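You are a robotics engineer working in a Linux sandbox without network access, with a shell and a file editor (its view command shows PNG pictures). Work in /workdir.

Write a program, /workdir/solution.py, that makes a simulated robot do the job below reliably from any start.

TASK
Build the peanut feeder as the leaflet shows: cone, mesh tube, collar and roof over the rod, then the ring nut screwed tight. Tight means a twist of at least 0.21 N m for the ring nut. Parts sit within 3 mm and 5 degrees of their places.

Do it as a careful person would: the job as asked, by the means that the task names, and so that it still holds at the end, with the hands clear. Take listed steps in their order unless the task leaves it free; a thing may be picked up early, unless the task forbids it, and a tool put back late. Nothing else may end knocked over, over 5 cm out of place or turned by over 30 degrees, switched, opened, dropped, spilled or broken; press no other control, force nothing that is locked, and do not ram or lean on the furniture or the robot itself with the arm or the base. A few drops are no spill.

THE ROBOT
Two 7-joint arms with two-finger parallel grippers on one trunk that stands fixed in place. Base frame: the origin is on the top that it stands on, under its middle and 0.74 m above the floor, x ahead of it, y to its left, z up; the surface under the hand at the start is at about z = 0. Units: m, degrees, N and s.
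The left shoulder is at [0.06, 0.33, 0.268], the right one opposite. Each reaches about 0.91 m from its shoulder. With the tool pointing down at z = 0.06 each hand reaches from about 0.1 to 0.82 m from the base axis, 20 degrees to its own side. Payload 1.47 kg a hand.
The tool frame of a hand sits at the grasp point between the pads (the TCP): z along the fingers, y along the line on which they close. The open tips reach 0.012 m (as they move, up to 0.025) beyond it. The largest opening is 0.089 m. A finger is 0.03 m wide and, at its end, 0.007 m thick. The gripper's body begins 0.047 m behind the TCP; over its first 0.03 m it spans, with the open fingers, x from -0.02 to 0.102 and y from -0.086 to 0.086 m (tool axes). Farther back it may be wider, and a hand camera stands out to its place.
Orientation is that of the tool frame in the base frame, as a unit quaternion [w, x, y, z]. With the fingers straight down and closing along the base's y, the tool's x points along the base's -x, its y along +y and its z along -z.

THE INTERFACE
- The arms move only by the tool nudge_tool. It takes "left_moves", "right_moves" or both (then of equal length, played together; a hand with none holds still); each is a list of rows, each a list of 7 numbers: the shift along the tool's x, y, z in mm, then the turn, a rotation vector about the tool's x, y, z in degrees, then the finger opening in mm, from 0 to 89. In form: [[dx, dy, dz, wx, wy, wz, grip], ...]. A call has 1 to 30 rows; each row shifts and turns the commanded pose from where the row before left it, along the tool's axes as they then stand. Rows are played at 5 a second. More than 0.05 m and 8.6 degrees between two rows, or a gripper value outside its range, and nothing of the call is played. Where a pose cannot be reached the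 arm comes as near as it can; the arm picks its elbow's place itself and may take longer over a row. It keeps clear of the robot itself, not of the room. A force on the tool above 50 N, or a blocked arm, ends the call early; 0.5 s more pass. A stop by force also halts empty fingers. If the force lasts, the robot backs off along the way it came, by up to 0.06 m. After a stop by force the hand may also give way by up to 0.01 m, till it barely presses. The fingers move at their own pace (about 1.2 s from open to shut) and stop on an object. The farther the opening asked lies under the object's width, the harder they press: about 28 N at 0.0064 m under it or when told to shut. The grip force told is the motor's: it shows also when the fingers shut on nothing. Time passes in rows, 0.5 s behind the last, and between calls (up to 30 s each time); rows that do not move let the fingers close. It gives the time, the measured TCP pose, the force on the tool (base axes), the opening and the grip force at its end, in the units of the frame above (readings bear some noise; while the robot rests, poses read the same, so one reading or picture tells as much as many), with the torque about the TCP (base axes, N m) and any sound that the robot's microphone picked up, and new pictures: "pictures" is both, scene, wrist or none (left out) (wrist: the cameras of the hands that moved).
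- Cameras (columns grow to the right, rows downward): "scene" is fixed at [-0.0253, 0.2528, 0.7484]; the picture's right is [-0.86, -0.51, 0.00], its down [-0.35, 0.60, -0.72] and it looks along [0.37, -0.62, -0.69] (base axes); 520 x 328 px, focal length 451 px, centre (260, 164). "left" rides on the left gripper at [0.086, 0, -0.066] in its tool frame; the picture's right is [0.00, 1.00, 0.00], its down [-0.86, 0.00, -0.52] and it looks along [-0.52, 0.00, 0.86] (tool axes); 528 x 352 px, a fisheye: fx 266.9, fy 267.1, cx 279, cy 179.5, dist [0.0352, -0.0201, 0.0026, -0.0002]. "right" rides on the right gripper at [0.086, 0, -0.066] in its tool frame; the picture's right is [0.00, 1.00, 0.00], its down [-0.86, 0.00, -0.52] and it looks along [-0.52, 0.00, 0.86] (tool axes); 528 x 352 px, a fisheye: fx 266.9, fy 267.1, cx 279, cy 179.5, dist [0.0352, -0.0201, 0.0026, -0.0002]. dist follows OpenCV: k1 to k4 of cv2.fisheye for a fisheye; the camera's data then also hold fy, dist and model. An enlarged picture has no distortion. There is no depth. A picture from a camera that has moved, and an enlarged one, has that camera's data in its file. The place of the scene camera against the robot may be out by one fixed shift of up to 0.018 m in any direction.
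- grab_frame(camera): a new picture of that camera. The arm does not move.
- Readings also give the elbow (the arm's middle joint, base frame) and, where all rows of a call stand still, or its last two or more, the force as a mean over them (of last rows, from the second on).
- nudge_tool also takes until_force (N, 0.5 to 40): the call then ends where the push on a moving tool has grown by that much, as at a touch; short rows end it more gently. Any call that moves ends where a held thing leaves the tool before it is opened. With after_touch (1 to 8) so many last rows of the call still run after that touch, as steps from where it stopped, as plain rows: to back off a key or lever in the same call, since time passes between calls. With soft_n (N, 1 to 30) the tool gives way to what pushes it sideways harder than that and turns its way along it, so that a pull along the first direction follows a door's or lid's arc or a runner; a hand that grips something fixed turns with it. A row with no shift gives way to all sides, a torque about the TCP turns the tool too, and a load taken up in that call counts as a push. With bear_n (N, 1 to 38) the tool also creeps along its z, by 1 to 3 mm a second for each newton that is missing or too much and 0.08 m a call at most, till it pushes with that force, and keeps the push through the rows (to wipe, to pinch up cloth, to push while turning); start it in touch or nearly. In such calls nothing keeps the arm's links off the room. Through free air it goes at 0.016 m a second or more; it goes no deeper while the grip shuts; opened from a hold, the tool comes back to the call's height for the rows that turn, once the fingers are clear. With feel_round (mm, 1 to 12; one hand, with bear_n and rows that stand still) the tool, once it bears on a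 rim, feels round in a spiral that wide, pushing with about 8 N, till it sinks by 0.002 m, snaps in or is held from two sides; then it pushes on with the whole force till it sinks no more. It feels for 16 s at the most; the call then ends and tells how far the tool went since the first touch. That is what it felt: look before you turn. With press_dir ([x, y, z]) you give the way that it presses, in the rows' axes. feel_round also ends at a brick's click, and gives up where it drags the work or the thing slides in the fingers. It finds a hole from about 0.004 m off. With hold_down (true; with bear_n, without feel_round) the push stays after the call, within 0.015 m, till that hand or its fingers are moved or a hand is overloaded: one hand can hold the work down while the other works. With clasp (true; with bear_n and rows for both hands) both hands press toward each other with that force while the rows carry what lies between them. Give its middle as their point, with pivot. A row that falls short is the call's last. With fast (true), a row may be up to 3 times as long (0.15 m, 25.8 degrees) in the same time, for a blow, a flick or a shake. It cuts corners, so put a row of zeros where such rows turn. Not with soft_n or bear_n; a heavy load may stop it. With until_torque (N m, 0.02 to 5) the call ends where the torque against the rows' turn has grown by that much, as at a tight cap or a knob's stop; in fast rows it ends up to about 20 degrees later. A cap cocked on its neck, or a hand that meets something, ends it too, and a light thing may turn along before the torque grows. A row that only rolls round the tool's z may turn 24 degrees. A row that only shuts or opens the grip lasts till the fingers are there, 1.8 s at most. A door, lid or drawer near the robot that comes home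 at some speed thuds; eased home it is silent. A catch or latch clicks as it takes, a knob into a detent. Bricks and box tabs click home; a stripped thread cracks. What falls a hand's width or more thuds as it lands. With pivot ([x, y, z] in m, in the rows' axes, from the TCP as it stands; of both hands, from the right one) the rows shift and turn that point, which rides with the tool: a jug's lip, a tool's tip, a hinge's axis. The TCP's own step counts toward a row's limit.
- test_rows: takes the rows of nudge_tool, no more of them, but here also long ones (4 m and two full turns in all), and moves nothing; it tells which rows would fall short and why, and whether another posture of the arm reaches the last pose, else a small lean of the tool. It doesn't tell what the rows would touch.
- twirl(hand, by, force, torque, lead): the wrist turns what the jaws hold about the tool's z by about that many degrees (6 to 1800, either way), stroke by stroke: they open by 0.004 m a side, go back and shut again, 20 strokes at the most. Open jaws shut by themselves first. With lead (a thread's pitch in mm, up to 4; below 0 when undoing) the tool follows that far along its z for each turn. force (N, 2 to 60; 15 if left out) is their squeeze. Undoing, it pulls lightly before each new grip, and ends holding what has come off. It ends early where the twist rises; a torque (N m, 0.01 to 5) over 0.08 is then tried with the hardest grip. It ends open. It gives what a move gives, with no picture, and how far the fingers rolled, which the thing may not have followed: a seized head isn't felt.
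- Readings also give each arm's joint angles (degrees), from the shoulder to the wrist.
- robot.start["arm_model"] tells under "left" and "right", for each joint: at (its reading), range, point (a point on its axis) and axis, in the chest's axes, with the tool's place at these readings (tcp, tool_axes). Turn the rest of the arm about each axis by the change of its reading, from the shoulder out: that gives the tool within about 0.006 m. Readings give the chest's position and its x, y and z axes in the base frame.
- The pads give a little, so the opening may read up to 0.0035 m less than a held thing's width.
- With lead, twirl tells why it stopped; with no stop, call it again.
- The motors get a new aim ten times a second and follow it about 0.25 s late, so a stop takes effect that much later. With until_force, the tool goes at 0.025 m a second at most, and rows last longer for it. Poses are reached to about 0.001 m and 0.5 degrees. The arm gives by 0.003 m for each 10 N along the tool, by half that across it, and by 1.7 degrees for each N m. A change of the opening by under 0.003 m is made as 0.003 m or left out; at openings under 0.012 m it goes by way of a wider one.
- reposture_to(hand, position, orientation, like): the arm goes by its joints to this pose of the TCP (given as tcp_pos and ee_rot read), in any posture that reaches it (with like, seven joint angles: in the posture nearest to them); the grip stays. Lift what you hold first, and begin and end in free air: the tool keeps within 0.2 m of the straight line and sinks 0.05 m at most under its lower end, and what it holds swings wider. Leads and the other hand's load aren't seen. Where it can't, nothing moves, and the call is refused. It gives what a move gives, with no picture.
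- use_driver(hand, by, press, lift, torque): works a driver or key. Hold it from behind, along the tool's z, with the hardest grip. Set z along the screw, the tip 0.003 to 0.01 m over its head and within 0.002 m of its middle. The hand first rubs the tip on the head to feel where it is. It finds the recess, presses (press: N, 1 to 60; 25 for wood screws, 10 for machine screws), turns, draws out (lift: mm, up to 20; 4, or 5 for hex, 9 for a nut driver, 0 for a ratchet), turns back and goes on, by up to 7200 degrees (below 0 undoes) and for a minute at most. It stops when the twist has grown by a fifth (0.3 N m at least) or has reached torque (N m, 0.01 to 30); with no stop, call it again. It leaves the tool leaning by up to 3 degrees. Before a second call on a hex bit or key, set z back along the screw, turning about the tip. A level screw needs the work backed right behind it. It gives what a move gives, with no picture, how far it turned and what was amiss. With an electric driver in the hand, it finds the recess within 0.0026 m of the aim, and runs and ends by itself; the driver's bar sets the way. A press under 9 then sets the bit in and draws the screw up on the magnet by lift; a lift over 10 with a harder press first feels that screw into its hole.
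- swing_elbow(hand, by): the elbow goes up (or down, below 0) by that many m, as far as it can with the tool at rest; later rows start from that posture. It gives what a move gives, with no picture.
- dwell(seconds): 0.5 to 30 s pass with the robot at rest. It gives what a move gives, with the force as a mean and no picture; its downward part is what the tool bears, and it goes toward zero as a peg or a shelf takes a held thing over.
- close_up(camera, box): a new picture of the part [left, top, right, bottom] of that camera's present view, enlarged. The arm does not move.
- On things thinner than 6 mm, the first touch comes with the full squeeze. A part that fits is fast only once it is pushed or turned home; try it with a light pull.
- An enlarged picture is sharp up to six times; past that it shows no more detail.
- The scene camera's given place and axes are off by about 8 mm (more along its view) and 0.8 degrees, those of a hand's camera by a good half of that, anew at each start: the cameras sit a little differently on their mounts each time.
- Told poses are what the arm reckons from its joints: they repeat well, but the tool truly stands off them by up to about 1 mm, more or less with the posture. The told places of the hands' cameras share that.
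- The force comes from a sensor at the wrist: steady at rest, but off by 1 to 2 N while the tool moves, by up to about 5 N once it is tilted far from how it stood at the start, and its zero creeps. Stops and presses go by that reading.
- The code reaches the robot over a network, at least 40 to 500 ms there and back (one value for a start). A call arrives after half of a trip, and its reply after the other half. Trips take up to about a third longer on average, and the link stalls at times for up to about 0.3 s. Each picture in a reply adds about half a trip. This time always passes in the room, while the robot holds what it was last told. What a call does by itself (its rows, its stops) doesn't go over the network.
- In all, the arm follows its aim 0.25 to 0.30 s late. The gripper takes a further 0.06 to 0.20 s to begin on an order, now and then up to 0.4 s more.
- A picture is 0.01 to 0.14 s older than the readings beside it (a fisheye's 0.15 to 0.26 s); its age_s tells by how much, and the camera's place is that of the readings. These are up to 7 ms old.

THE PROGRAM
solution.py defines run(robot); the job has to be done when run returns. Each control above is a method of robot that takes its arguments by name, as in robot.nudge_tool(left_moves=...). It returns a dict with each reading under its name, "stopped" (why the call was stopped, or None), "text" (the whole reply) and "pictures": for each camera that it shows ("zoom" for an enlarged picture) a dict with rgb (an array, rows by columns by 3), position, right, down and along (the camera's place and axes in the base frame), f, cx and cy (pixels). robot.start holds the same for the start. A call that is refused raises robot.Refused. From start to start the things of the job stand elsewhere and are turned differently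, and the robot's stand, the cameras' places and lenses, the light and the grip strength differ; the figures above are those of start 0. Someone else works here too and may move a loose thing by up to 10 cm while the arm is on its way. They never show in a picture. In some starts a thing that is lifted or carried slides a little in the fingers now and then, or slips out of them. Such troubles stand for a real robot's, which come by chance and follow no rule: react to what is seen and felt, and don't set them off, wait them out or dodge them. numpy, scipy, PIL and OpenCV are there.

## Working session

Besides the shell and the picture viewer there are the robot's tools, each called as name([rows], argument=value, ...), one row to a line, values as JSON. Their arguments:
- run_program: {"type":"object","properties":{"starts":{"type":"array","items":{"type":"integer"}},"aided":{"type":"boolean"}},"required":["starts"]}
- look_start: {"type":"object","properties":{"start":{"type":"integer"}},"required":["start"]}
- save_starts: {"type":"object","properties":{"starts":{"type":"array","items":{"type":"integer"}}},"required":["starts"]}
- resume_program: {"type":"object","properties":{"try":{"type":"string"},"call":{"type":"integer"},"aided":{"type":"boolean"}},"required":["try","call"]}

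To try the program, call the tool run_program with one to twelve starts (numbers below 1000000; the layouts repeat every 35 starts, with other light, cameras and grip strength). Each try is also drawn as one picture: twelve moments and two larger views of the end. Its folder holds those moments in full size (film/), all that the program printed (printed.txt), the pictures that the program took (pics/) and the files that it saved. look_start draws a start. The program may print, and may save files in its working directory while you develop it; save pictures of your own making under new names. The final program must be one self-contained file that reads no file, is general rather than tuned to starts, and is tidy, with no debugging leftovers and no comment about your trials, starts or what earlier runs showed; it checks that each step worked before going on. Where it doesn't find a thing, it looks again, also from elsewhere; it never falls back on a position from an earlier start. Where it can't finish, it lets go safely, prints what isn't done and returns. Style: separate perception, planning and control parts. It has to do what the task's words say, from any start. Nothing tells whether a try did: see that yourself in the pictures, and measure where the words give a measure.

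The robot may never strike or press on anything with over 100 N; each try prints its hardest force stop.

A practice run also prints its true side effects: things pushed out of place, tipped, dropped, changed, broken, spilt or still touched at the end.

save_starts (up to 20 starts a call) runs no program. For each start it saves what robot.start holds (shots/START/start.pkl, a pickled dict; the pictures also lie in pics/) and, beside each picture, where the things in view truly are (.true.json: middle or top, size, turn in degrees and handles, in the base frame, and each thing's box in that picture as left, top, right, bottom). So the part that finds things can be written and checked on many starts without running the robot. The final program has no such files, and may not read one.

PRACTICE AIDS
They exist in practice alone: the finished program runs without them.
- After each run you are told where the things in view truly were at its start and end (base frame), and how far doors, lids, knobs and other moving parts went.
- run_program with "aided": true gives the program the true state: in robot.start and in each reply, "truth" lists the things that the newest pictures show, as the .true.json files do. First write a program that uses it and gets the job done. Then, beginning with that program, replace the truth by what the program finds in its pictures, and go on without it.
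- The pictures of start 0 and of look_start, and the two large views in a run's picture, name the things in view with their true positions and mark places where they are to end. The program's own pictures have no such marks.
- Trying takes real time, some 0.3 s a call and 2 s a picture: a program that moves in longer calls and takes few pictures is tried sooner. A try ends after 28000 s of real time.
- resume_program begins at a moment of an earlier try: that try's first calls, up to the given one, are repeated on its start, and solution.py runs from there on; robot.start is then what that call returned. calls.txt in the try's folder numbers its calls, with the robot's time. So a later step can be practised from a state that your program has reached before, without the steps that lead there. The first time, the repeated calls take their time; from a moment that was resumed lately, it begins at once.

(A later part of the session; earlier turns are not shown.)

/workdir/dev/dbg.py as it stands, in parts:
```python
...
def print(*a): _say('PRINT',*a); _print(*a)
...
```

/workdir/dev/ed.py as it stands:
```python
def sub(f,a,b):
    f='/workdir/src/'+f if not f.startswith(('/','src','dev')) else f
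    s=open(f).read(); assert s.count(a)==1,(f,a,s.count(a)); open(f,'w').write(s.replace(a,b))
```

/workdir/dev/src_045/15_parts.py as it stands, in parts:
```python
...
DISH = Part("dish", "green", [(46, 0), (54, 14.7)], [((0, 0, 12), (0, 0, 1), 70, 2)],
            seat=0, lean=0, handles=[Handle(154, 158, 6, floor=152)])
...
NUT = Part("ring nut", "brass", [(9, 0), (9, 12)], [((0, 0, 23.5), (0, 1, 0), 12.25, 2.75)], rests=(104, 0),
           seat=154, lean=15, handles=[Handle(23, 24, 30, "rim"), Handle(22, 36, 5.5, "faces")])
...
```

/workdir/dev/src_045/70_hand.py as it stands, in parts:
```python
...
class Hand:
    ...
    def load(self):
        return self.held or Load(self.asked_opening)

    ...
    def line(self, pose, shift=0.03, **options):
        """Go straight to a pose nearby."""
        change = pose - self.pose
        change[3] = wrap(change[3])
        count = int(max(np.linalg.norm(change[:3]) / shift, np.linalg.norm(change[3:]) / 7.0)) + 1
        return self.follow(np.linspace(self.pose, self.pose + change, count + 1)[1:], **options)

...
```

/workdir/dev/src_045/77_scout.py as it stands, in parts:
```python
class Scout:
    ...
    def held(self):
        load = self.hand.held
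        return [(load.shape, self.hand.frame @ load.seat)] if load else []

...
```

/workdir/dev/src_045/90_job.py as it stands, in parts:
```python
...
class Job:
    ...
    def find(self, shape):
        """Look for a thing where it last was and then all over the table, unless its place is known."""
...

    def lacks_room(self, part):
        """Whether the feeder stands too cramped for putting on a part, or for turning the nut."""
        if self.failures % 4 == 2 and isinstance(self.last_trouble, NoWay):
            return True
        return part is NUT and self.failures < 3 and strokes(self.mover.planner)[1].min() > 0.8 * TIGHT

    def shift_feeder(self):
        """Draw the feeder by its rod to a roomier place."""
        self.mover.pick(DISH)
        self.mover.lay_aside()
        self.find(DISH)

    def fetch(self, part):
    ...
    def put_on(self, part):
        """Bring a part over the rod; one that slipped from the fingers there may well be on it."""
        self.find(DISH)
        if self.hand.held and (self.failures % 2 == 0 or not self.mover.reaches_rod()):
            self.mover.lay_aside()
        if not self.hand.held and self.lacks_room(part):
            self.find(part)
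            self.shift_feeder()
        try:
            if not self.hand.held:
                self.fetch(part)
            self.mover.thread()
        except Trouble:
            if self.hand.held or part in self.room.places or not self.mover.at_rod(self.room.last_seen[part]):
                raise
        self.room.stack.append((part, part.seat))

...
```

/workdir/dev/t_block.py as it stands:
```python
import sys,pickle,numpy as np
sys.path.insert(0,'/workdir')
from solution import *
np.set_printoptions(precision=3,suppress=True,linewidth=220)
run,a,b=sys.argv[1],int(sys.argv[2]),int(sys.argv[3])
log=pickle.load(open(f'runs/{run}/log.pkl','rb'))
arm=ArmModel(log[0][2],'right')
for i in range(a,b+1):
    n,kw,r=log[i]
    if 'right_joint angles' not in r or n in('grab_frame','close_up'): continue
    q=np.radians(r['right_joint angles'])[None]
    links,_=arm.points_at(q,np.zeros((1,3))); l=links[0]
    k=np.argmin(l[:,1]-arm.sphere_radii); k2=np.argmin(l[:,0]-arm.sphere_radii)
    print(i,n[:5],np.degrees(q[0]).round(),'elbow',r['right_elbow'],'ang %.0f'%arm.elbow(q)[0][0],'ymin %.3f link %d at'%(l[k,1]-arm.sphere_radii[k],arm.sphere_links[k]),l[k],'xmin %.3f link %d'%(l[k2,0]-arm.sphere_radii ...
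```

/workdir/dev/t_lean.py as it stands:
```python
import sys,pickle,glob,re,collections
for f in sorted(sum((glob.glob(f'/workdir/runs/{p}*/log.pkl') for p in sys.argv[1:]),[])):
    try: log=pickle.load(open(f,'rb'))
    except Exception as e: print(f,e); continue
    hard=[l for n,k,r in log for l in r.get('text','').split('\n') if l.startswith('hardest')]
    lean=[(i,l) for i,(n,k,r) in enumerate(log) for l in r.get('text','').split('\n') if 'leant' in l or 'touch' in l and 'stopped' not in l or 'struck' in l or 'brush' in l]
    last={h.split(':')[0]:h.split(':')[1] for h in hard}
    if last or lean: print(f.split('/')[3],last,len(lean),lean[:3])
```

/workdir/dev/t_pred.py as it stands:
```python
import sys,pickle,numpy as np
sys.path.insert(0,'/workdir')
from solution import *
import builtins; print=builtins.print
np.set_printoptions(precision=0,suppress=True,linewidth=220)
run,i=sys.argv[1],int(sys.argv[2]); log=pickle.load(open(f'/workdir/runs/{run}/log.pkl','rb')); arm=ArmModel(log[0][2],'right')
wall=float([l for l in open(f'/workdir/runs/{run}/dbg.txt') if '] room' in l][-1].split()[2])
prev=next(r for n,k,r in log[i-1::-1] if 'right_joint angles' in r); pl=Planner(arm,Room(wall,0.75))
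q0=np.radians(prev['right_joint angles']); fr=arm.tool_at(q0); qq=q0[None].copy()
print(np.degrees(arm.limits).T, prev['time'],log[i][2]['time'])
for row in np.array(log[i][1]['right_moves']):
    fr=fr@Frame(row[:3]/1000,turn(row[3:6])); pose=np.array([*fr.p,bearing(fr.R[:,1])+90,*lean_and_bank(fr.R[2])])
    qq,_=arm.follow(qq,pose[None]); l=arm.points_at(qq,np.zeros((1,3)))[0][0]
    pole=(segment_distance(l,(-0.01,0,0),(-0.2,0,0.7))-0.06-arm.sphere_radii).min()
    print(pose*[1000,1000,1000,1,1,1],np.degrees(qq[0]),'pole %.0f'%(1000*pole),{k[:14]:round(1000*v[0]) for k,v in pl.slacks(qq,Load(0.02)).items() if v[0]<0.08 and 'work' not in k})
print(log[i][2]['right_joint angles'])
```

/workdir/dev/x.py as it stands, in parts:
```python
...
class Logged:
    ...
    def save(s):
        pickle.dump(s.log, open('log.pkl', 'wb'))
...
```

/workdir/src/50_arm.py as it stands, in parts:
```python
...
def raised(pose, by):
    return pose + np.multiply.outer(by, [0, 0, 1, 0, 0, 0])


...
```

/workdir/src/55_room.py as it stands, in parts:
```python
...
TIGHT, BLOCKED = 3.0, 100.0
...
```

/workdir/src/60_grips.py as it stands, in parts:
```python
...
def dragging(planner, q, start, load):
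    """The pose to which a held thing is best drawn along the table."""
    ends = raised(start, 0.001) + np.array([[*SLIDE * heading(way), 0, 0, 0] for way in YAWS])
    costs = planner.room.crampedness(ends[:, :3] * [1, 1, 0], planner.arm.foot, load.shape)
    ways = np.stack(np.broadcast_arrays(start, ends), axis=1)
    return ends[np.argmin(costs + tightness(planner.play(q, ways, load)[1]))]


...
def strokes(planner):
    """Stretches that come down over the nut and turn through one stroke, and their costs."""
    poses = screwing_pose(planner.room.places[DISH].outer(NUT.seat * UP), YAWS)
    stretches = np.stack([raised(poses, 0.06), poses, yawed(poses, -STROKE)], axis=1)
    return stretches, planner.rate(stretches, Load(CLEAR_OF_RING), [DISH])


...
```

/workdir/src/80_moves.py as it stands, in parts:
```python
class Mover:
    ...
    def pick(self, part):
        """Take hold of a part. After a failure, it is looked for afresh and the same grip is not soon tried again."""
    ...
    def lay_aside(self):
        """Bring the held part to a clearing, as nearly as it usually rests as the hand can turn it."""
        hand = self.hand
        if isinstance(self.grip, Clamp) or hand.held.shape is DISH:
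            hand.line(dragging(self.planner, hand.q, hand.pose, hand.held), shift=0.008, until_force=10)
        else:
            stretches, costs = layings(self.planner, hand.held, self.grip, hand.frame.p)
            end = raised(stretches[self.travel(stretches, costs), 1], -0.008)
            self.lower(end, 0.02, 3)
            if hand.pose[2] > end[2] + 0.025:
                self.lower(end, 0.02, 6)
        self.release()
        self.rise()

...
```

```bash
cd /workdir && python3 dev/t_block.py 045_start127 211 217 | cut -c1-120; python3 dev/t_pred.py 045_start127 215 | cut -c1-200; python3 - <<'E'
import pickle
log=pickle.load(open('/workdir/runs/045_start127/log.pkl','rb'))
print(log[215][2]['text'][-900:])
E
grep -h "lay_aside<shift_feeder" runs/0*/dbg.txt | grep until_force | cut -c1-200
```

```text
211 nudge [-13. -85.  32. 164.  32.  99.  25.] elbow [-0.2149, -0.2381, 0.3359] ang 75 ymin -0.380 link 1 at [ 0.06  -0.
212 nudge [-11. -88.  37. 169.  37.  97.  26.] elbow [-0.2211, -0.2449, 0.32] ang 76 ymin -0.380 link 1 at [ 0.06  -0.33
213 nudge [-11. -88.  36. 169.  37.  97.  26.] elbow [-0.2211, -0.2451, 0.319] ang 76 ymin -0.380 link 1 at [ 0.06  -0.3
214 nudge [-10. -89.  36. 169.  37.  97.  26.] elbow [-0.2218, -0.2471, 0.317] ang 77 ymin -0.380 link 1 at [ 0.06  -0.3
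215 nudge [-12. -85.  38. 167.  38.  95.  26.] elbow [-0.2151, -0.238, 0.3361] ang 74 ymin -0.380 link 1 at [ 0.06  -0.3
216 nudge [-12. -85.  38. 167.  38.  95.  26.] elbow [-0.214, -0.2371, 0.3371] ang 73 ymin -0.380 link 1 at [ 0.06  -0.3
217 nudge [-15. -82.  32. 161.  32.  98.  26.] elbow [-0.2082, -0.23, 0.3521] ang 74 ymin -0.380 link 1 at [ 0.06  -0.33
[[-175. -116. -175.   -3. -175.  -95. -175.]
 [ 175.  118.  175.  181.  175.  178.  175.]] 411.2 412.9
[ 196. -224.  178.  -30.   -0.    0.] [-11. -87.  37. 168.  38.  96.  26.] pole 97 {'arm and furnit': 58, 'hand and parts': 66, 'hand and colum': 66, 'hand and upper': 40, 'joints': 29}
[ 202. -221.  178.  -30.   -0.    0.] [-12. -85.  38. 167.  39.  94.  25.] pole 91 {'arm and furnit': 64, 'hand and parts': 66, 'hand and colum': 74, 'hand and upper': 46, 'joints': 32}
[ 209. -217.  178.  -30.   -0.    0.] [-13. -83.  40. 167.  40.  93.  25.] pole 86 {'arm and furnit': 60, 'hand and parts': 66, 'hand and upper': 51, 'joints': 34}
[ 215. -213.  178.  -30.   -0.    0.] [-14. -81.  41. 166.  40.  91.  25.] pole 81 {'arm and furnit': 55, 'hand and parts': 66, 'hand and upper': 57, 'joints': 37}
[ 222. -209.  178.  -30.   -0.    0.] [-16. -79.  42. 165.  41.  90.  25.] pole 77 {'arm and furnit': 51, 'hand and parts': 66, 'hand and upper': 63, 'joints': 40}
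[ 228. -206.  178.  -30.   -0.    0.] [-17. -77.  43. 164.  42.  89.  24.] pole 73 {'arm and furnit': 47, 'hand and parts': 66, 'hand and upper': 69, 'joints': 43}
[ 235. -202.  178.  -30.   -0.    0.] [-18. -76.  44. 163.  43.  88.  24.] pole 70 {'arm and furnit': 44, 'hand and parts': 66, 'hand and upper': 75, 'joints': 46}
[ 241. -198.  178.  -30.   -0.    0.] [-19. -74.  45. 162.  43.  87.  24.] pole 67 {'arm and furnit': 41, 'hand and parts': 66, 'hand and upper': 76, 'joints': 49}
[ 248. -194.  178.  -30.   -0.    0.] [-20. -72.  46. 161.  44.  86.  24.] pole 65 {'arm and furnit': 39, 'hand and parts': 66, 'hand and upper': 78, 'joints': 52}
[ 254. -190.  178.  -30.   -0.    0.] [-21. -71.  47. 160.  44.  85.  24.] pole 64 {'arm and furnit': 38, 'hand and parts': 66, 'hand and upper': 79, 'joints': 55}
[-12.2, -84.8, 37.9, 167.1, 37.9, 94.7, 25.7]
t: [0.001, -0.172, 0.985, 0.0]
left_contact_force: [0.2, -0.3, -0.6]
left_ft_torque: [0.04, 0.02, -0.01]
left_grip_width: 0.0889
left_finger_force: 0.1
left_joint angles: [13.0, -36.7, -8.6, 127.2, -5.2, 89.1, -154.1]
left_elbow: [-0.0682, 0.3681, 0.5339]
right_tcp_pos: [0.2006, -0.2213, 0.1799]
right_ee_rot: [0.0, 0.966, -0.259, 0.002]
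right_contact_force: [-0.6, -1.3, 0.0]
right_ft_torque: [0.05, 0.07, 0.0]
right_grip_width: 0.0056
right_finger_force: 21.0
right_joint angles: [-12.2, -84.8, 37.9, 167.1, 37.9, 94.7, 25.7]
right_elbow: [-0.2151, -0.238, 0.3361]
right joints allow a turn about the tool's z of: [50.0, -230.0]
chest position: [-0.0001, -0.0002, 0.2681]
chest axes: [[1.0, 0.0, 0.0], [0.0, 1.0, 0.0], [0.0, 0.0, 1.0]]
stopped in row 3 (right hand): the force on the tool changed by as much as was asked; the commanded pose now lies on the row's line, as far along as the tool got
[259]    nudge lay_aside<shift_feeder<put_on 10 {'until_force': 10} t 516.9 p [253.2, -188.0, 177.4] F [0.2, 0.0, -1.5] Tz -0.01 w 5.5  
[332]    nudge lay_aside<shift_feeder<put_on 10 {'until_force': 10} t 995.8 p [294.9, -368.2, 177.3] F [-1.7, 2.1, -0.3] Tz 0.0 w 5.2  
[524]    nudge lay_aside<shift_feeder<put_on 10 {'until_force': 10} t 1488.0 p [274.3, -440.6, 177.0] F [-0.8, 1.6, -0.9] Tz 0.01 w 5.6  
[565]    nudge lay_aside<shift_feeder<put_on 10 {'until_force': 10} t 1572.8 p [221.2, -493.6, 177.6] F [-0.8, 1.6, -1.5] Tz 0.02 w 5.2  
[630]    nudge lay_aside<shift_feeder<put_on 10 {'until_force': 10} t 1693.8 p [275.2, -440.1, 178.6] F [-0.7, 1.1, -4.1] Tz 0.0 w 5.6  
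[702]    nudge lay_aside<shift_feeder<put_on 10 {'until_force': 10} t 1819.0 p [220.4, -493.4, 177.2] F [-0.3, 2.1, -0.8] Tz 0.0 w 5.2  
[770]    nudge lay_aside<shift_feeder<put_on 10 {'until_force': 10} t 1935.4 p [274.1, -440.4, 177.8] F [-0.6, 1.4, -1.2] Tz 0.01 w 5.6  
[799]    nudge lay_aside<shift_feeder<put_on 10 {'until_force': 10} t 1994.9 p [219.4, -494.4, 177.0] F [-0.8, 1.7, -0.7] Tz 0.0 w 5.2  
[829]    nudge lay_aside<shift_feeder<put_on 10 {'until_force': 10} t 2052.0 p [273.2, -441.0, 177.6] F [-1.1, 1.4, -0.4] Tz 0.0 w 5.6  
[858]    nudge lay_aside<shift_feeder<put_on 10 {'until_force': 10} t 2107.5 p [219.0, -494.1, 177.9] F [-0.6, 1.6, -0.9] Tz -0.01 w 5.2  
[879]    nudge lay_aside<shift_feeder<put_on 10 {'until_force': 10} t 2160.4 p [234.4, -480.5, 181.2] F [-1.4, 1.1, 0.6] Tz 0.0 w 5.6 stopped in row 4 (right hand): the force on the tool changed by as
[908]    nudge lay_aside<shift_feeder<put_on 10 {'until_force': 10} t 2221.9 p [271.2, -439.5, 177.8] F [-0.9, 1.5, -0.9] Tz -0.01 w 5.6  
[948]    nudge lay_aside<shift_feeder<put_on 10 {'until_force': 10} t 2315.9 p [217.0, -492.6, 177.8] F [-0.6, 1.6, -0.9] Tz -0.01 w 5.2  
[977]    nudge lay_aside<shift_feeder<put_on 10 {'until_force': 10} t 2390.7 p [269.7, -439.0, 177.8] F [-0.8, 1.2, -1.4] Tz -0.01 w 5.6  
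[1048]    nudge lay_aside<shift_feeder<put_on 10 {'until_force': 10} t 2526.9 p [233.0, -503.2, 176.8] F [-1.1, 1.6, -1.7] Tz -0.01 w 5.2  
[1077]    nudge lay_aside<shift_feeder<put_on 10 {'until_force': 10} t 2601.4 p [271.1, -437.6, 177.4] F [-1.4, 1.2, -1.5] Tz -0.02 w 5.6  
[231]    nudge lay_aside<shift_feeder<put_on 10 {'until_force': 10} t 628.6 p [363.5, -465.8, 177.7] F [0.0, 0.2, -2.8] Tz 0.0 w 5.6  
[264]    nudge lay_aside<shift_feeder<put_on 10 {'until_force': 10} t 743.0 p [308.9, -520.2, 177.8] F [-0.3, 0.3, -0.5] Tz -0.01 w 5.2  
[285]    nudge lay_aside<shift_feeder<put_on 10 {'until_force': 10} t 799.5 p [363.3, -467.4, 178.4] F [-0.3, -0.1, -0.3] Tz 0.0 w 5.2  
[306]    nudge lay_aside<shift_feeder<put_on 10 {'until_force': 10} t 859.2 p [309.5, -519.4, 177.2] F [-0.1, 0.0, -1.3] Tz 0.0 w 5.2  
[327]    nudge lay_aside<shift_feeder<put_on 10 {'until_force': 10} t 918.0 p [362.2, -466.3, 176.9] F [-0.4, -0.2, -0.1] Tz -0.01 w 5.2  
[348]    nudge lay_aside<shift_feeder<put_on 10 {'until_force': 10} t 975.0 p [310.2, -519.5, 177.4] F [-0.3, 0.3, -0.2] Tz 0.0 w 5.2  
[369]    nudge lay_aside<shift_feeder<put_on 10 {'until_force': 10} t 1025.9 p [348.0, -452.7, 177.5] F [-0.5, 0.4, -0.2] Tz 0.0 w 5.2  
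[390]    nudge lay_aside<shift_feeder<put_on 10 {'until_force': 10} t 1088.2 p [311.2, -518.9, 177.3] F [-0.4, -0.2, -0.2] Tz 0.0 w 5.2  
[418]    nudge lay_aside<shift_feeder<put_on 10 {'until_force': 10} t 1160.6 p [349.5, -453.1, 178.2] F [-0.3, -0.1, -0.9] Tz 0.01 w 5.2  
[439]    nudge lay_aside<shift_feeder<put_on 10 {'until_force': 10} t 1220.7 p [340.4, -471.8, 181.7] F [-0.2, 0.7, 0.1] Tz 0.0 w 5.2 stopped in row 4 (right hand): the force on the tool changed by as
[460]    nudge lay_aside<shift_feeder<put_on 10 {'until_force': 10} t 1278.4 p [339.0, -472.7, 182.4] F [0.0, 0.8, 0.3] Tz 0.0 w 5.2 stopped in row 4 (right hand): the force on the tool changed by as 
[482]    nudge lay_aside<shift_feeder<put_on 10 {'until_force': 10} t 1336.7 p [311.7, -519.1, 177.7] F [0.0, 0.0, -0.7] Tz 0.0 w 5.2  
[503]    nudge lay_aside<shift_feeder<put_on 10 {'until_force': 10} t 1399.1 p [349.3, -452.8, 177.3] F [-0.9, -1.2, -0.2] Tz 0.01 w 5.2  
[189]    nudge lay_aside<shift_feeder<put_on 10 {'until_force': 10} t 475.3 p [396.0, -511.2, 186.0] F [0.5, -0.5, 1.5] Tz 0.02 w 5.5 stopped in row 10 (right hand): the force on the tool changed by a
[215]    nudge lay_aside<shift_feeder<put_on 10 {'until_force': 10} t 412.9 p [200.6, -221.3, 179.9] F [-0.6, -1.3, 0.0] Tz 0.0 w 5.6 stopped in row 3 (right hand): the force on the tool changed by as
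```

```bash
cd /workdir && cat > /tmp/e6.py <<'E'
from ed import sub
sub('80_moves.py','''        if isinstance(self.grip, Clamp) or hand.held.shape is DISH:
            hand.line(dragging(self.planner, hand.q, hand.pose, hand.held), shift=0.008, until_force=10)
        else:
''','''        if hand.held.shape is DISH:
            hand.line(raised(hand.pose, 0.004), shift=0.002)
            hand.line(dragging(self.planner, hand.q, hand.pose, hand.held), shift=0.008, until_force=10)
            hand.line(raised(hand.pose, -0.006), shift=0.001, until_force=4)
        elif isinstance(self.grip, Clamp):
            hand.line(dragging(self.planner, hand.q, hand.pose, hand.held), shift=0.008, until_force=10)
        else:
''')
sub('80_moves.py','''"""Bring the held part to a clearing, as nearly as it usually rests as the hand can turn it."""''',
'''"""Bring the held part to a clearing, as nearly as it usually rests as the hand can turn it.

        The feeder, and a part that is only clamped, are moved a short way close to the table.
        """''')
sub('90_job.py','''    def lacks_room(self, part):
        """Whether the feeder stands too cramped for putting on a part, or for turning the nut."""
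        if self.failures % 4 == 2 and isinstance(self.last_trouble, NoWay):
            return True
        return part is NUT and self.failures < 3 and strokes(self.mover.planner)[1].min() > 0.8 * TIGHT

    def shift_feeder(self):
        """Draw the feeder by its rod to a roomier place."""
        self.mover.pick(DISH)
        self.mover.lay_aside()
        self.find(DISH)
''','''    def make_room(self, part):
        """Shift the feeder by its rod if it stands too cramped for putting on a part, or for turning the nut."""
        stuck = self.failures % 4 == 2 and isinstance(self.last_trouble, NoWay)
        for limit in (0.8 * TIGHT, 2 * TIGHT, BLOCKED):
            if not (stuck or part is NUT and strokes(self.mover.planner)[1].min() > limit + self.failures):
                return
            self.find(part)
            self.mover.pick(DISH)
            self.mover.lay_aside()
            self.find(DISH)
            stuck = False
''')
sub('90_job.py','''        if not self.hand.held and self.lacks_room(part):
            self.find(part)
            self.shift_feeder()
''','''        if not self.hand.held:
            self.make_room(part)
''')
E
PYTHONPATH=dev python3 /tmp/e6.py && bash dev/build.sh
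```

```text
(no output)
```

```bash
cd /workdir && cat > /tmp/e7.py <<'E'
from ed import sub
sub('90_job.py','''        for limit in (0.8 * TIGHT, 2 * TIGHT, BLOCKED):
            if not (stuck or part is NUT and strokes(self.mover.planner)[1].min() > limit + self.failures):
''','''        for limit in (0.8 * TIGHT, 1.5 * TIGHT, 3 * TIGHT) if self.failures < 3 else (BLOCKED,):
            if not (stuck or part is NUT and strokes(self.mover.planner)[1].min() > limit):
''')
E
PYTHONPATH=dev python3 /tmp/e7.py && bash dev/build.sh
```

```text
(no output)
```

run_program(starts=[127,162,197,154,152,164], aided=false)

```text
start 127: the program ran to its end; ended at 1090 s after 600 calls; force stops 0; side effects: none; picture: runs/047_start127/film.png
truly, at the start (base frame, m): feeder dish middle [0.188, -0.229, 0.079], turned 88.0 degrees; feeder cone middle [0.146, 0.026, 0.017], turned 166.0 degrees; mesh tube middle [0.23, -0.018, 0.055], turned 65.0 degrees; tube collar middle [0.42, -0.115, 0.012], turned 1.0 degrees; feeder roof middle [0.386, -0.282, 0.018], turned 1.0 degrees; ring nut middle [0.165, -0.382, 0.007], turned -149.0 degrees; peanut feeder leaflet middle [0.599, -0.05, 0.133], turned -90.0 degrees
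truly, at the end (base frame, m): feeder dish middle [0.347, -0.197, 0.079], turned -29.0 degrees; feeder cone middle [0.346, -0.198, 0.021], turned 126.0 degrees; mesh tube middle [0.347, -0.197, 0.059], turned -16.0 degrees; tube collar middle [0.347, -0.198, 0.118], turned -145.0 degrees; feeder roof middle [0.347, -0.198, 0.132], turned 19.0 degrees; ring nut middle [0.347, -0.197, 0.17], turned 18.0 degrees; peanut feeder leaflet middle [0.599, -0.05, 0.133], turned -90.0 degrees; bending jig leaflet middle [0.589, 0.5, 0.133], turned -90.0 degrees
Trying again to put on the mesh tube: the mesh tube is not where it was.
Trying again to put on the ring nut: the fingers missed the ring nut.
The feeder is built; the nut was tightened with 0.38 N m.

start 162: the program ran to its end; ended at 1020 s after 587 calls; force stops 0; side effects: none; picture: runs/047_start162/film.png
truly, at the start (base frame, m): feeder dish middle [0.188, -0.229, 0.079], turned 88.0 degrees; feeder cone middle [0.146, 0.026, 0.017], turned 166.0 degrees; mesh tube middle [0.23, -0.018, 0.055], turned 65.0 degrees; tube collar middle [0.42, -0.115, 0.012], turned 1.0 degrees; feeder roof middle [0.386, -0.282, 0.018], turned 1.0 degrees; ring nut middle [0.165, -0.382, 0.007], turned -149.0 degrees; peanut feeder leaflet middle [0.599, -0.05, 0.133], turned -90.0 degrees
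truly, at the end (base frame, m): feeder dish middle [0.277, -0.238, 0.079], turned 21.0 degrees; feeder cone middle [0.277, -0.239, 0.021], turned 178.0 degrees; mesh tube middle [0.277, -0.238, 0.059], turned 28.0 degrees; tube collar middle [0.277, -0.239, 0.118], turned 167.0 degrees; feeder roof middle [0.277, -0.238, 0.132], turned -52.0 degrees; ring nut middle [0.277, -0.238, 0.17], turned -129.0 degrees; bending jig leaflet middle [0.589, 0.5, 0.133], turned -90.0 degrees; bending pin middle [0.265, 0.608, 0.028], turned -90.0 degrees
Trying again to put on the collar: the fingers missed the collar.
Trying again to put on the ring nut: the fingers missed the ring nut.
The feeder is built; the nut was tightened with 0.42 N m.

start 197: the program ran to its end; ended at 5 s after 2 calls; force stops 0; side effects: none; picture: runs/047_start197/film.png
truly, at the start (base frame, m): feeder dish middle [0.188, -0.229, 0.079], turned 88.0 degrees; feeder cone middle [0.146, 0.026, 0.017], turned 166.0 degrees; mesh tube middle [0.23, -0.018, 0.055], turned 65.0 degrees; tube collar middle [0.42, -0.115, 0.012], turned 1.0 degrees; feeder roof middle [0.386, -0.282, 0.018], turned 1.0 degrees; ring nut middle [0.165, -0.382, 0.007], turned -149.0 degrees; peanut feeder leaflet middle [0.599, -0.05, 0.133], turned -90.0 degrees
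truly, at the end (base frame, m): feeder dish middle [0.188, -0.229, 0.079], turned 88.0 degrees; feeder cone middle [0.146, 0.026, 0.017], turned 166.0 degrees; mesh tube middle [0.23, -0.018, 0.055], turned 65.0 degrees; tube collar middle [0.42, -0.115, 0.012], turned 1.0 degrees; feeder roof middle [0.386, -0.282, 0.018], turned 1.0 degrees; ring nut middle [0.165, -0.382, 0.007], turned -149.0 degrees; bending jig leaflet middle [0.589, 0.5, 0.133], turned -90.0 degrees
  return _methods._mean(a, axis=axis, dtype=dtype,
  ret = um.true_divide(
Stopped: unsupported operand type(s) for +: 'NoneType' and 'float'. Not done: put on the cone, put on the mesh tube, put on the collar, put on the roof, put on the ring nut, tighten the nut.

start 154: the program ran to its end; ended at 742 s after 413 calls; force stops 0; side effects: none; picture: runs/047_start154/film.png
truly, at the start (base frame, m): feeder dish middle [0.423, -0.56, 0.079], turned 43.0 degrees; feeder cone middle [0.339, -0.069, 0.017], turned -52.0 degrees; mesh tube middle [0.213, -0.197, 0.055], turned -116.0 degrees; tube collar middle [0.326, -0.234, 0.012], turned -90.0 degrees; feeder roof middle [0.208, -0.325, 0.018], turned -13.0 degrees; ring nut middle [0.415, -0.287, 0.007], turned 43.0 degrees; peanut feeder leaflet middle [0.617, -0.224, 0.133], turned -89.0 degrees; bending jig leaflet middle [0.639, 0.35, 0.133], turned -90.0 degrees
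truly, at the end (base frame, m): feeder dish middle [0.419, -0.553, 0.079], turned 91.0 degrees; feeder cone middle [0.42, -0.553, 0.021], turned 146.0 degrees; mesh tube middle [0.419, -0.553, 0.059], turned 18.0 degrees; tube collar middle [0.419, -0.553, 0.118], turned 58.0 degrees; feeder roof middle [0.419, -0.553, 0.132], turned 139.0 degrees; ring nut middle [0.419, -0.553, 0.17], turned 23.0 degrees; brass roller middle [0.45, 0.486, 0.028], turned -90.0 degrees; bending jig leaflet middle [0.639, 0.35, 0.133], turned -90.0 degrees
Trying again to put on the roof: the roof slipped out of the fingers.
Trying again to put on the roof: the roof is not where it was.
Trying again to put on the roof: the roof slipped out of the fingers.
The feeder is built; the nut was tightened with 0.41 N m.

start 152: the program ran to its end; ended at 896 s after 507 calls; force stops 0; side effects: none; picture: runs/047_start152/film.png
truly, at the start (base frame, m): feeder dish middle [0.295, -0.16, 0.079], turned -155.0 degrees; feeder cone middle [0.534, 0.125, 0.017], turned 123.0 degrees; mesh tube middle [0.222, -0.002, 0.055], turned -141.0 degrees; tube collar middle [0.241, -0.404, 0.012], turned -36.0 degrees; feeder roof middle [0.373, -0.375, 0.018], turned 85.0 degrees; ring nut middle [0.223, -0.316, 0.007], turned -114.0 degrees; peanut feeder leaflet middle [0.564, -0.159, 0.133], turned -87.0 degrees
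truly, at the end (base frame, m): feeder dish middle [0.28, -0.193, 0.079], turned -140.0 degrees; feeder cone middle [0.28, -0.193, 0.021], turned -90.0 degrees; mesh tube middle [0.28, -0.193, 0.059], turned 101.0 degrees; tube collar middle [0.28, -0.193, 0.118], turned -36.0 degrees; feeder roof middle [0.28, -0.193, 0.132], turned 87.0 degrees; ring nut middle [0.28, -0.193, 0.17], turned 20.0 degrees; bending pin middle [0.315, 0.558, 0.028], turned -90.0 degrees; bending jig leaflet middle [0.639, 0.45, 0.133], turned -90.0 degrees; brass roller middle [0.385, 0.586, 0.028], turned -90.0 degrees; peanut feeder leaflet middle [0.564, -0.159, 0.133], turned -87.0 degrees; brass roller middle [0.45, 0.586, 0.028], turned -90.0 degrees; bending pin middle [0.315, 0.608, 0.028], turned -90.0 degrees
Trying again to put on the cone: the cone slipped out of the fingers.
Trying again to put on the mesh tube: the mesh tube slipped out of the fingers.
Trying again to put on the ring nut: the ring nut slipped out of the fingers.
Trying again to put on the ring nut: the ring nut slipped out of the fingers.
The feeder is built; the nut was tightened with 0.40 N m.

start 164: the program ran to its end; ended at 2925 s after 995 calls; force stops 0; side effects: none; picture: runs/047_start164/film.png
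truly, at the start (base frame, m): feeder dish middle [0.221, -0.071, 0.079], turned -95.0 degrees; feeder cone middle [0.482, -0.175, 0.017], turned 107.0 degrees; mesh tube middle [0.392, -0.17, 0.055], turned 154.0 degrees; tube collar middle [0.311, -0.463, 0.012], turned -121.0 degrees; feeder roof middle [0.268, -0.241, 0.018], turned 73.0 degrees; ring nut middle [0.385, -0.292, 0.007], turned 50.0 degrees; peanut feeder leaflet middle [0.639, -0.121, 0.133], turned -90.0 degrees
truly, at the end (base frame, m): feeder dish middle [0.338, -0.248, 0.079], turned -119.0 degrees; feeder cone middle [0.338, -0.247, 0.021], turned -78.0 degrees; mesh tube middle [0.338, -0.249, 0.059], turned -166.0 degrees; tube collar middle [0.338, -0.249, 0.118], turned 133.0 degrees; feeder roof middle [0.339, -0.248, 0.132], turned 46.0 degrees; ring nut middle [0.362, -0.217, 0.018], turned -111.0 degrees; bending pin middle [0.315, 0.558, 0.028], turned -90.0 degrees; bending jig leaflet middle [0.639, 0.45, 0.133], turned -90.0 degrees; brass roller middle [0.385, 0.586, 0.028], turned -90.0 degrees; brass roller middle [0.45, 0.586, 0.028], turned -90.0 degrees; bending pin middle [0.315, 0.608, 0.028], turned -90.0 degrees
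Trying again to put on the cone: the cone slipped out of the fingers.
Trying again to put on the collar: the collar slipped out of the fingers.
Trying again to put on the ring nut: the ring nut slipped out of the fingers.
Trying again to put on the ring nut: no room for the arm.
Trying again to put on the ring nut: no room for the arm.
Trying again to put on the ring nut: no room for the arm.
Trying again to put on the ring nut: no room for the arm.
Trying again to put on the ring nut: no room for the arm.
Trying again to put on the ring nut: the hand did not get through (stopped in row 8 (right hand): the force on the tool changed by as much as was asked; the commanded pose now lies on the row's line, as far along as the tool got).
Trying again to put on the ring nut: the dish is not where it was.
Trying again to put on the ring nut: the ring nut does not show on the feeder.
Trying again to put on the ring nut: no grip on the ring nut reaches the rod.
Trying again to put on the ring nut: no room for the arm.
Trying again to put on the ring nut: no room for the arm.
Trying again to put on the ring nut: no room for the arm.
Trying again to put on the ring nut: no room for the arm.
Trying again to put on the ring nut: no room for the arm.
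Trying again to put on the ring nut: no room for the arm.
Trying again to put on the ring nut: no room for the arm.
Trying again to put on the ring nut: no room for the arm.
Trying again to put on the ring nut: the dish is not where it was.
Stopped: the dish is nowhere to be seen. Not done: put on the ring nut, tighten the nut.
```

```bash
cd /workdir; python3 dev/t_lean.py 047; python3 - <<'E'
from PIL import Image
ims=[Image.open(f'/workdir/runs/047_start{s}/pics/000_{c}.png').convert('RGB') for s in (197,162) for c in ('right','scene')]
W=Image.new('RGB',(1056,704))
for k,i in enumerate(ims): W.paste(i,(528*(k%2),352*(k//2)))
W.save('/tmp/a.png')
E
grep -n "PRINT\|cpu" runs/047_start164/dbg.txt | awk '/PRINT/{print substr($0,1,110), last} {last=$NF}'; tail -1 runs/047_start164/dbg.txt; for s in 127 162 154 152; do tail -1 runs/047_start$s/dbg.txt; done; ls -l --time-style=full-iso runs/047*/dbg.txt
```

```text
72:[50] PRINT Trying again to put on the cone: the cone slipped out of the fingers. 18
164:[118] PRINT Trying again to put on the collar: the collar slipped out of the fingers. 47
273:[202] PRINT Trying again to put on the ring nut: the ring nut slipped out of the fingers. 80
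377:[229] PRINT Trying again to put on the ring nut: no room for the arm. 134
437:[261] PRINT Trying again to put on the ring nut: no room for the arm. 162
455:[264] PRINT Trying again to put on the ring nut: no room for the arm. 180
488:[270] PRINT Trying again to put on the ring nut: no room for the arm. 204
506:[273] PRINT Trying again to put on the ring nut: no room for the arm. 221
665:[341] PRINT Trying again to put on the ring nut: the hand did not get through (stopped in row 8 (right han 306
891:[422] PRINT Trying again to put on the ring nut: the dish is not where it was. 444
970:[483] PRINT Trying again to put on the ring nut: the ring nut does not show on the feeder. 471
1244:[567] PRINT Trying again to put on the ring nut: no grip on the ring nut reaches the rod. 644
1651:[679] PRINT Trying again to put on the ring nut: no room for the arm. 866
1723:[690] PRINT Trying again to put on the ring nut: no room for the arm. 934
1795:[701] PRINT Trying again to put on the ring nut: no room for the arm. 995
1867:[712] PRINT Trying again to put on the ring nut: no room for the arm. 1054
2180:[812] PRINT Trying again to put on the ring nut: no room for the arm. 1209
2269:[836] PRINT Trying again to put on the ring nut: no room for the arm. 1258
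2356:[858] PRINT Trying again to put on the ring nut: no room for the arm. 1312
2401:[865] PRINT Trying again to put on the ring nut: no room for the arm. 1350
2408:[871] PRINT Trying again to put on the ring nut: the dish is not where it was. 1367
2559:[994] PRINT Stopped: the dish is nowhere to be seen. Not done: put on the ring nut, tighten the nut. 1416
[995] cpu 1417
[600] cpu 183
[587] cpu 200
[413] cpu 106
[506] cpu 149
-rw-r--r-- 1 agent agent  75084 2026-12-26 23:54:18.386506564 +0000 runs/047_start127/dbg.txt
-rw-r--r-- 1 agent agent  64281 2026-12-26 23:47:15.836102297 +0000 runs/047_start152/dbg.txt
-rw-r--r-- 1 agent agent  49881 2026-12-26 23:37:38.607059054 +0000 runs/047_start154/dbg.txt
-rw-r--r-- 1 agent agent  74045 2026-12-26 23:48:58.621851190 +0000 runs/047_start162/dbg.txt
-rw-r--r-- 1 agent agent 200469 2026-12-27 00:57:31.046734392 +0000 runs/047_start164/dbg.txt
-rw-r--r-- 1 agent agent    413 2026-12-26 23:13:11.081334508 +0000 runs/047_start197/dbg.txt
```

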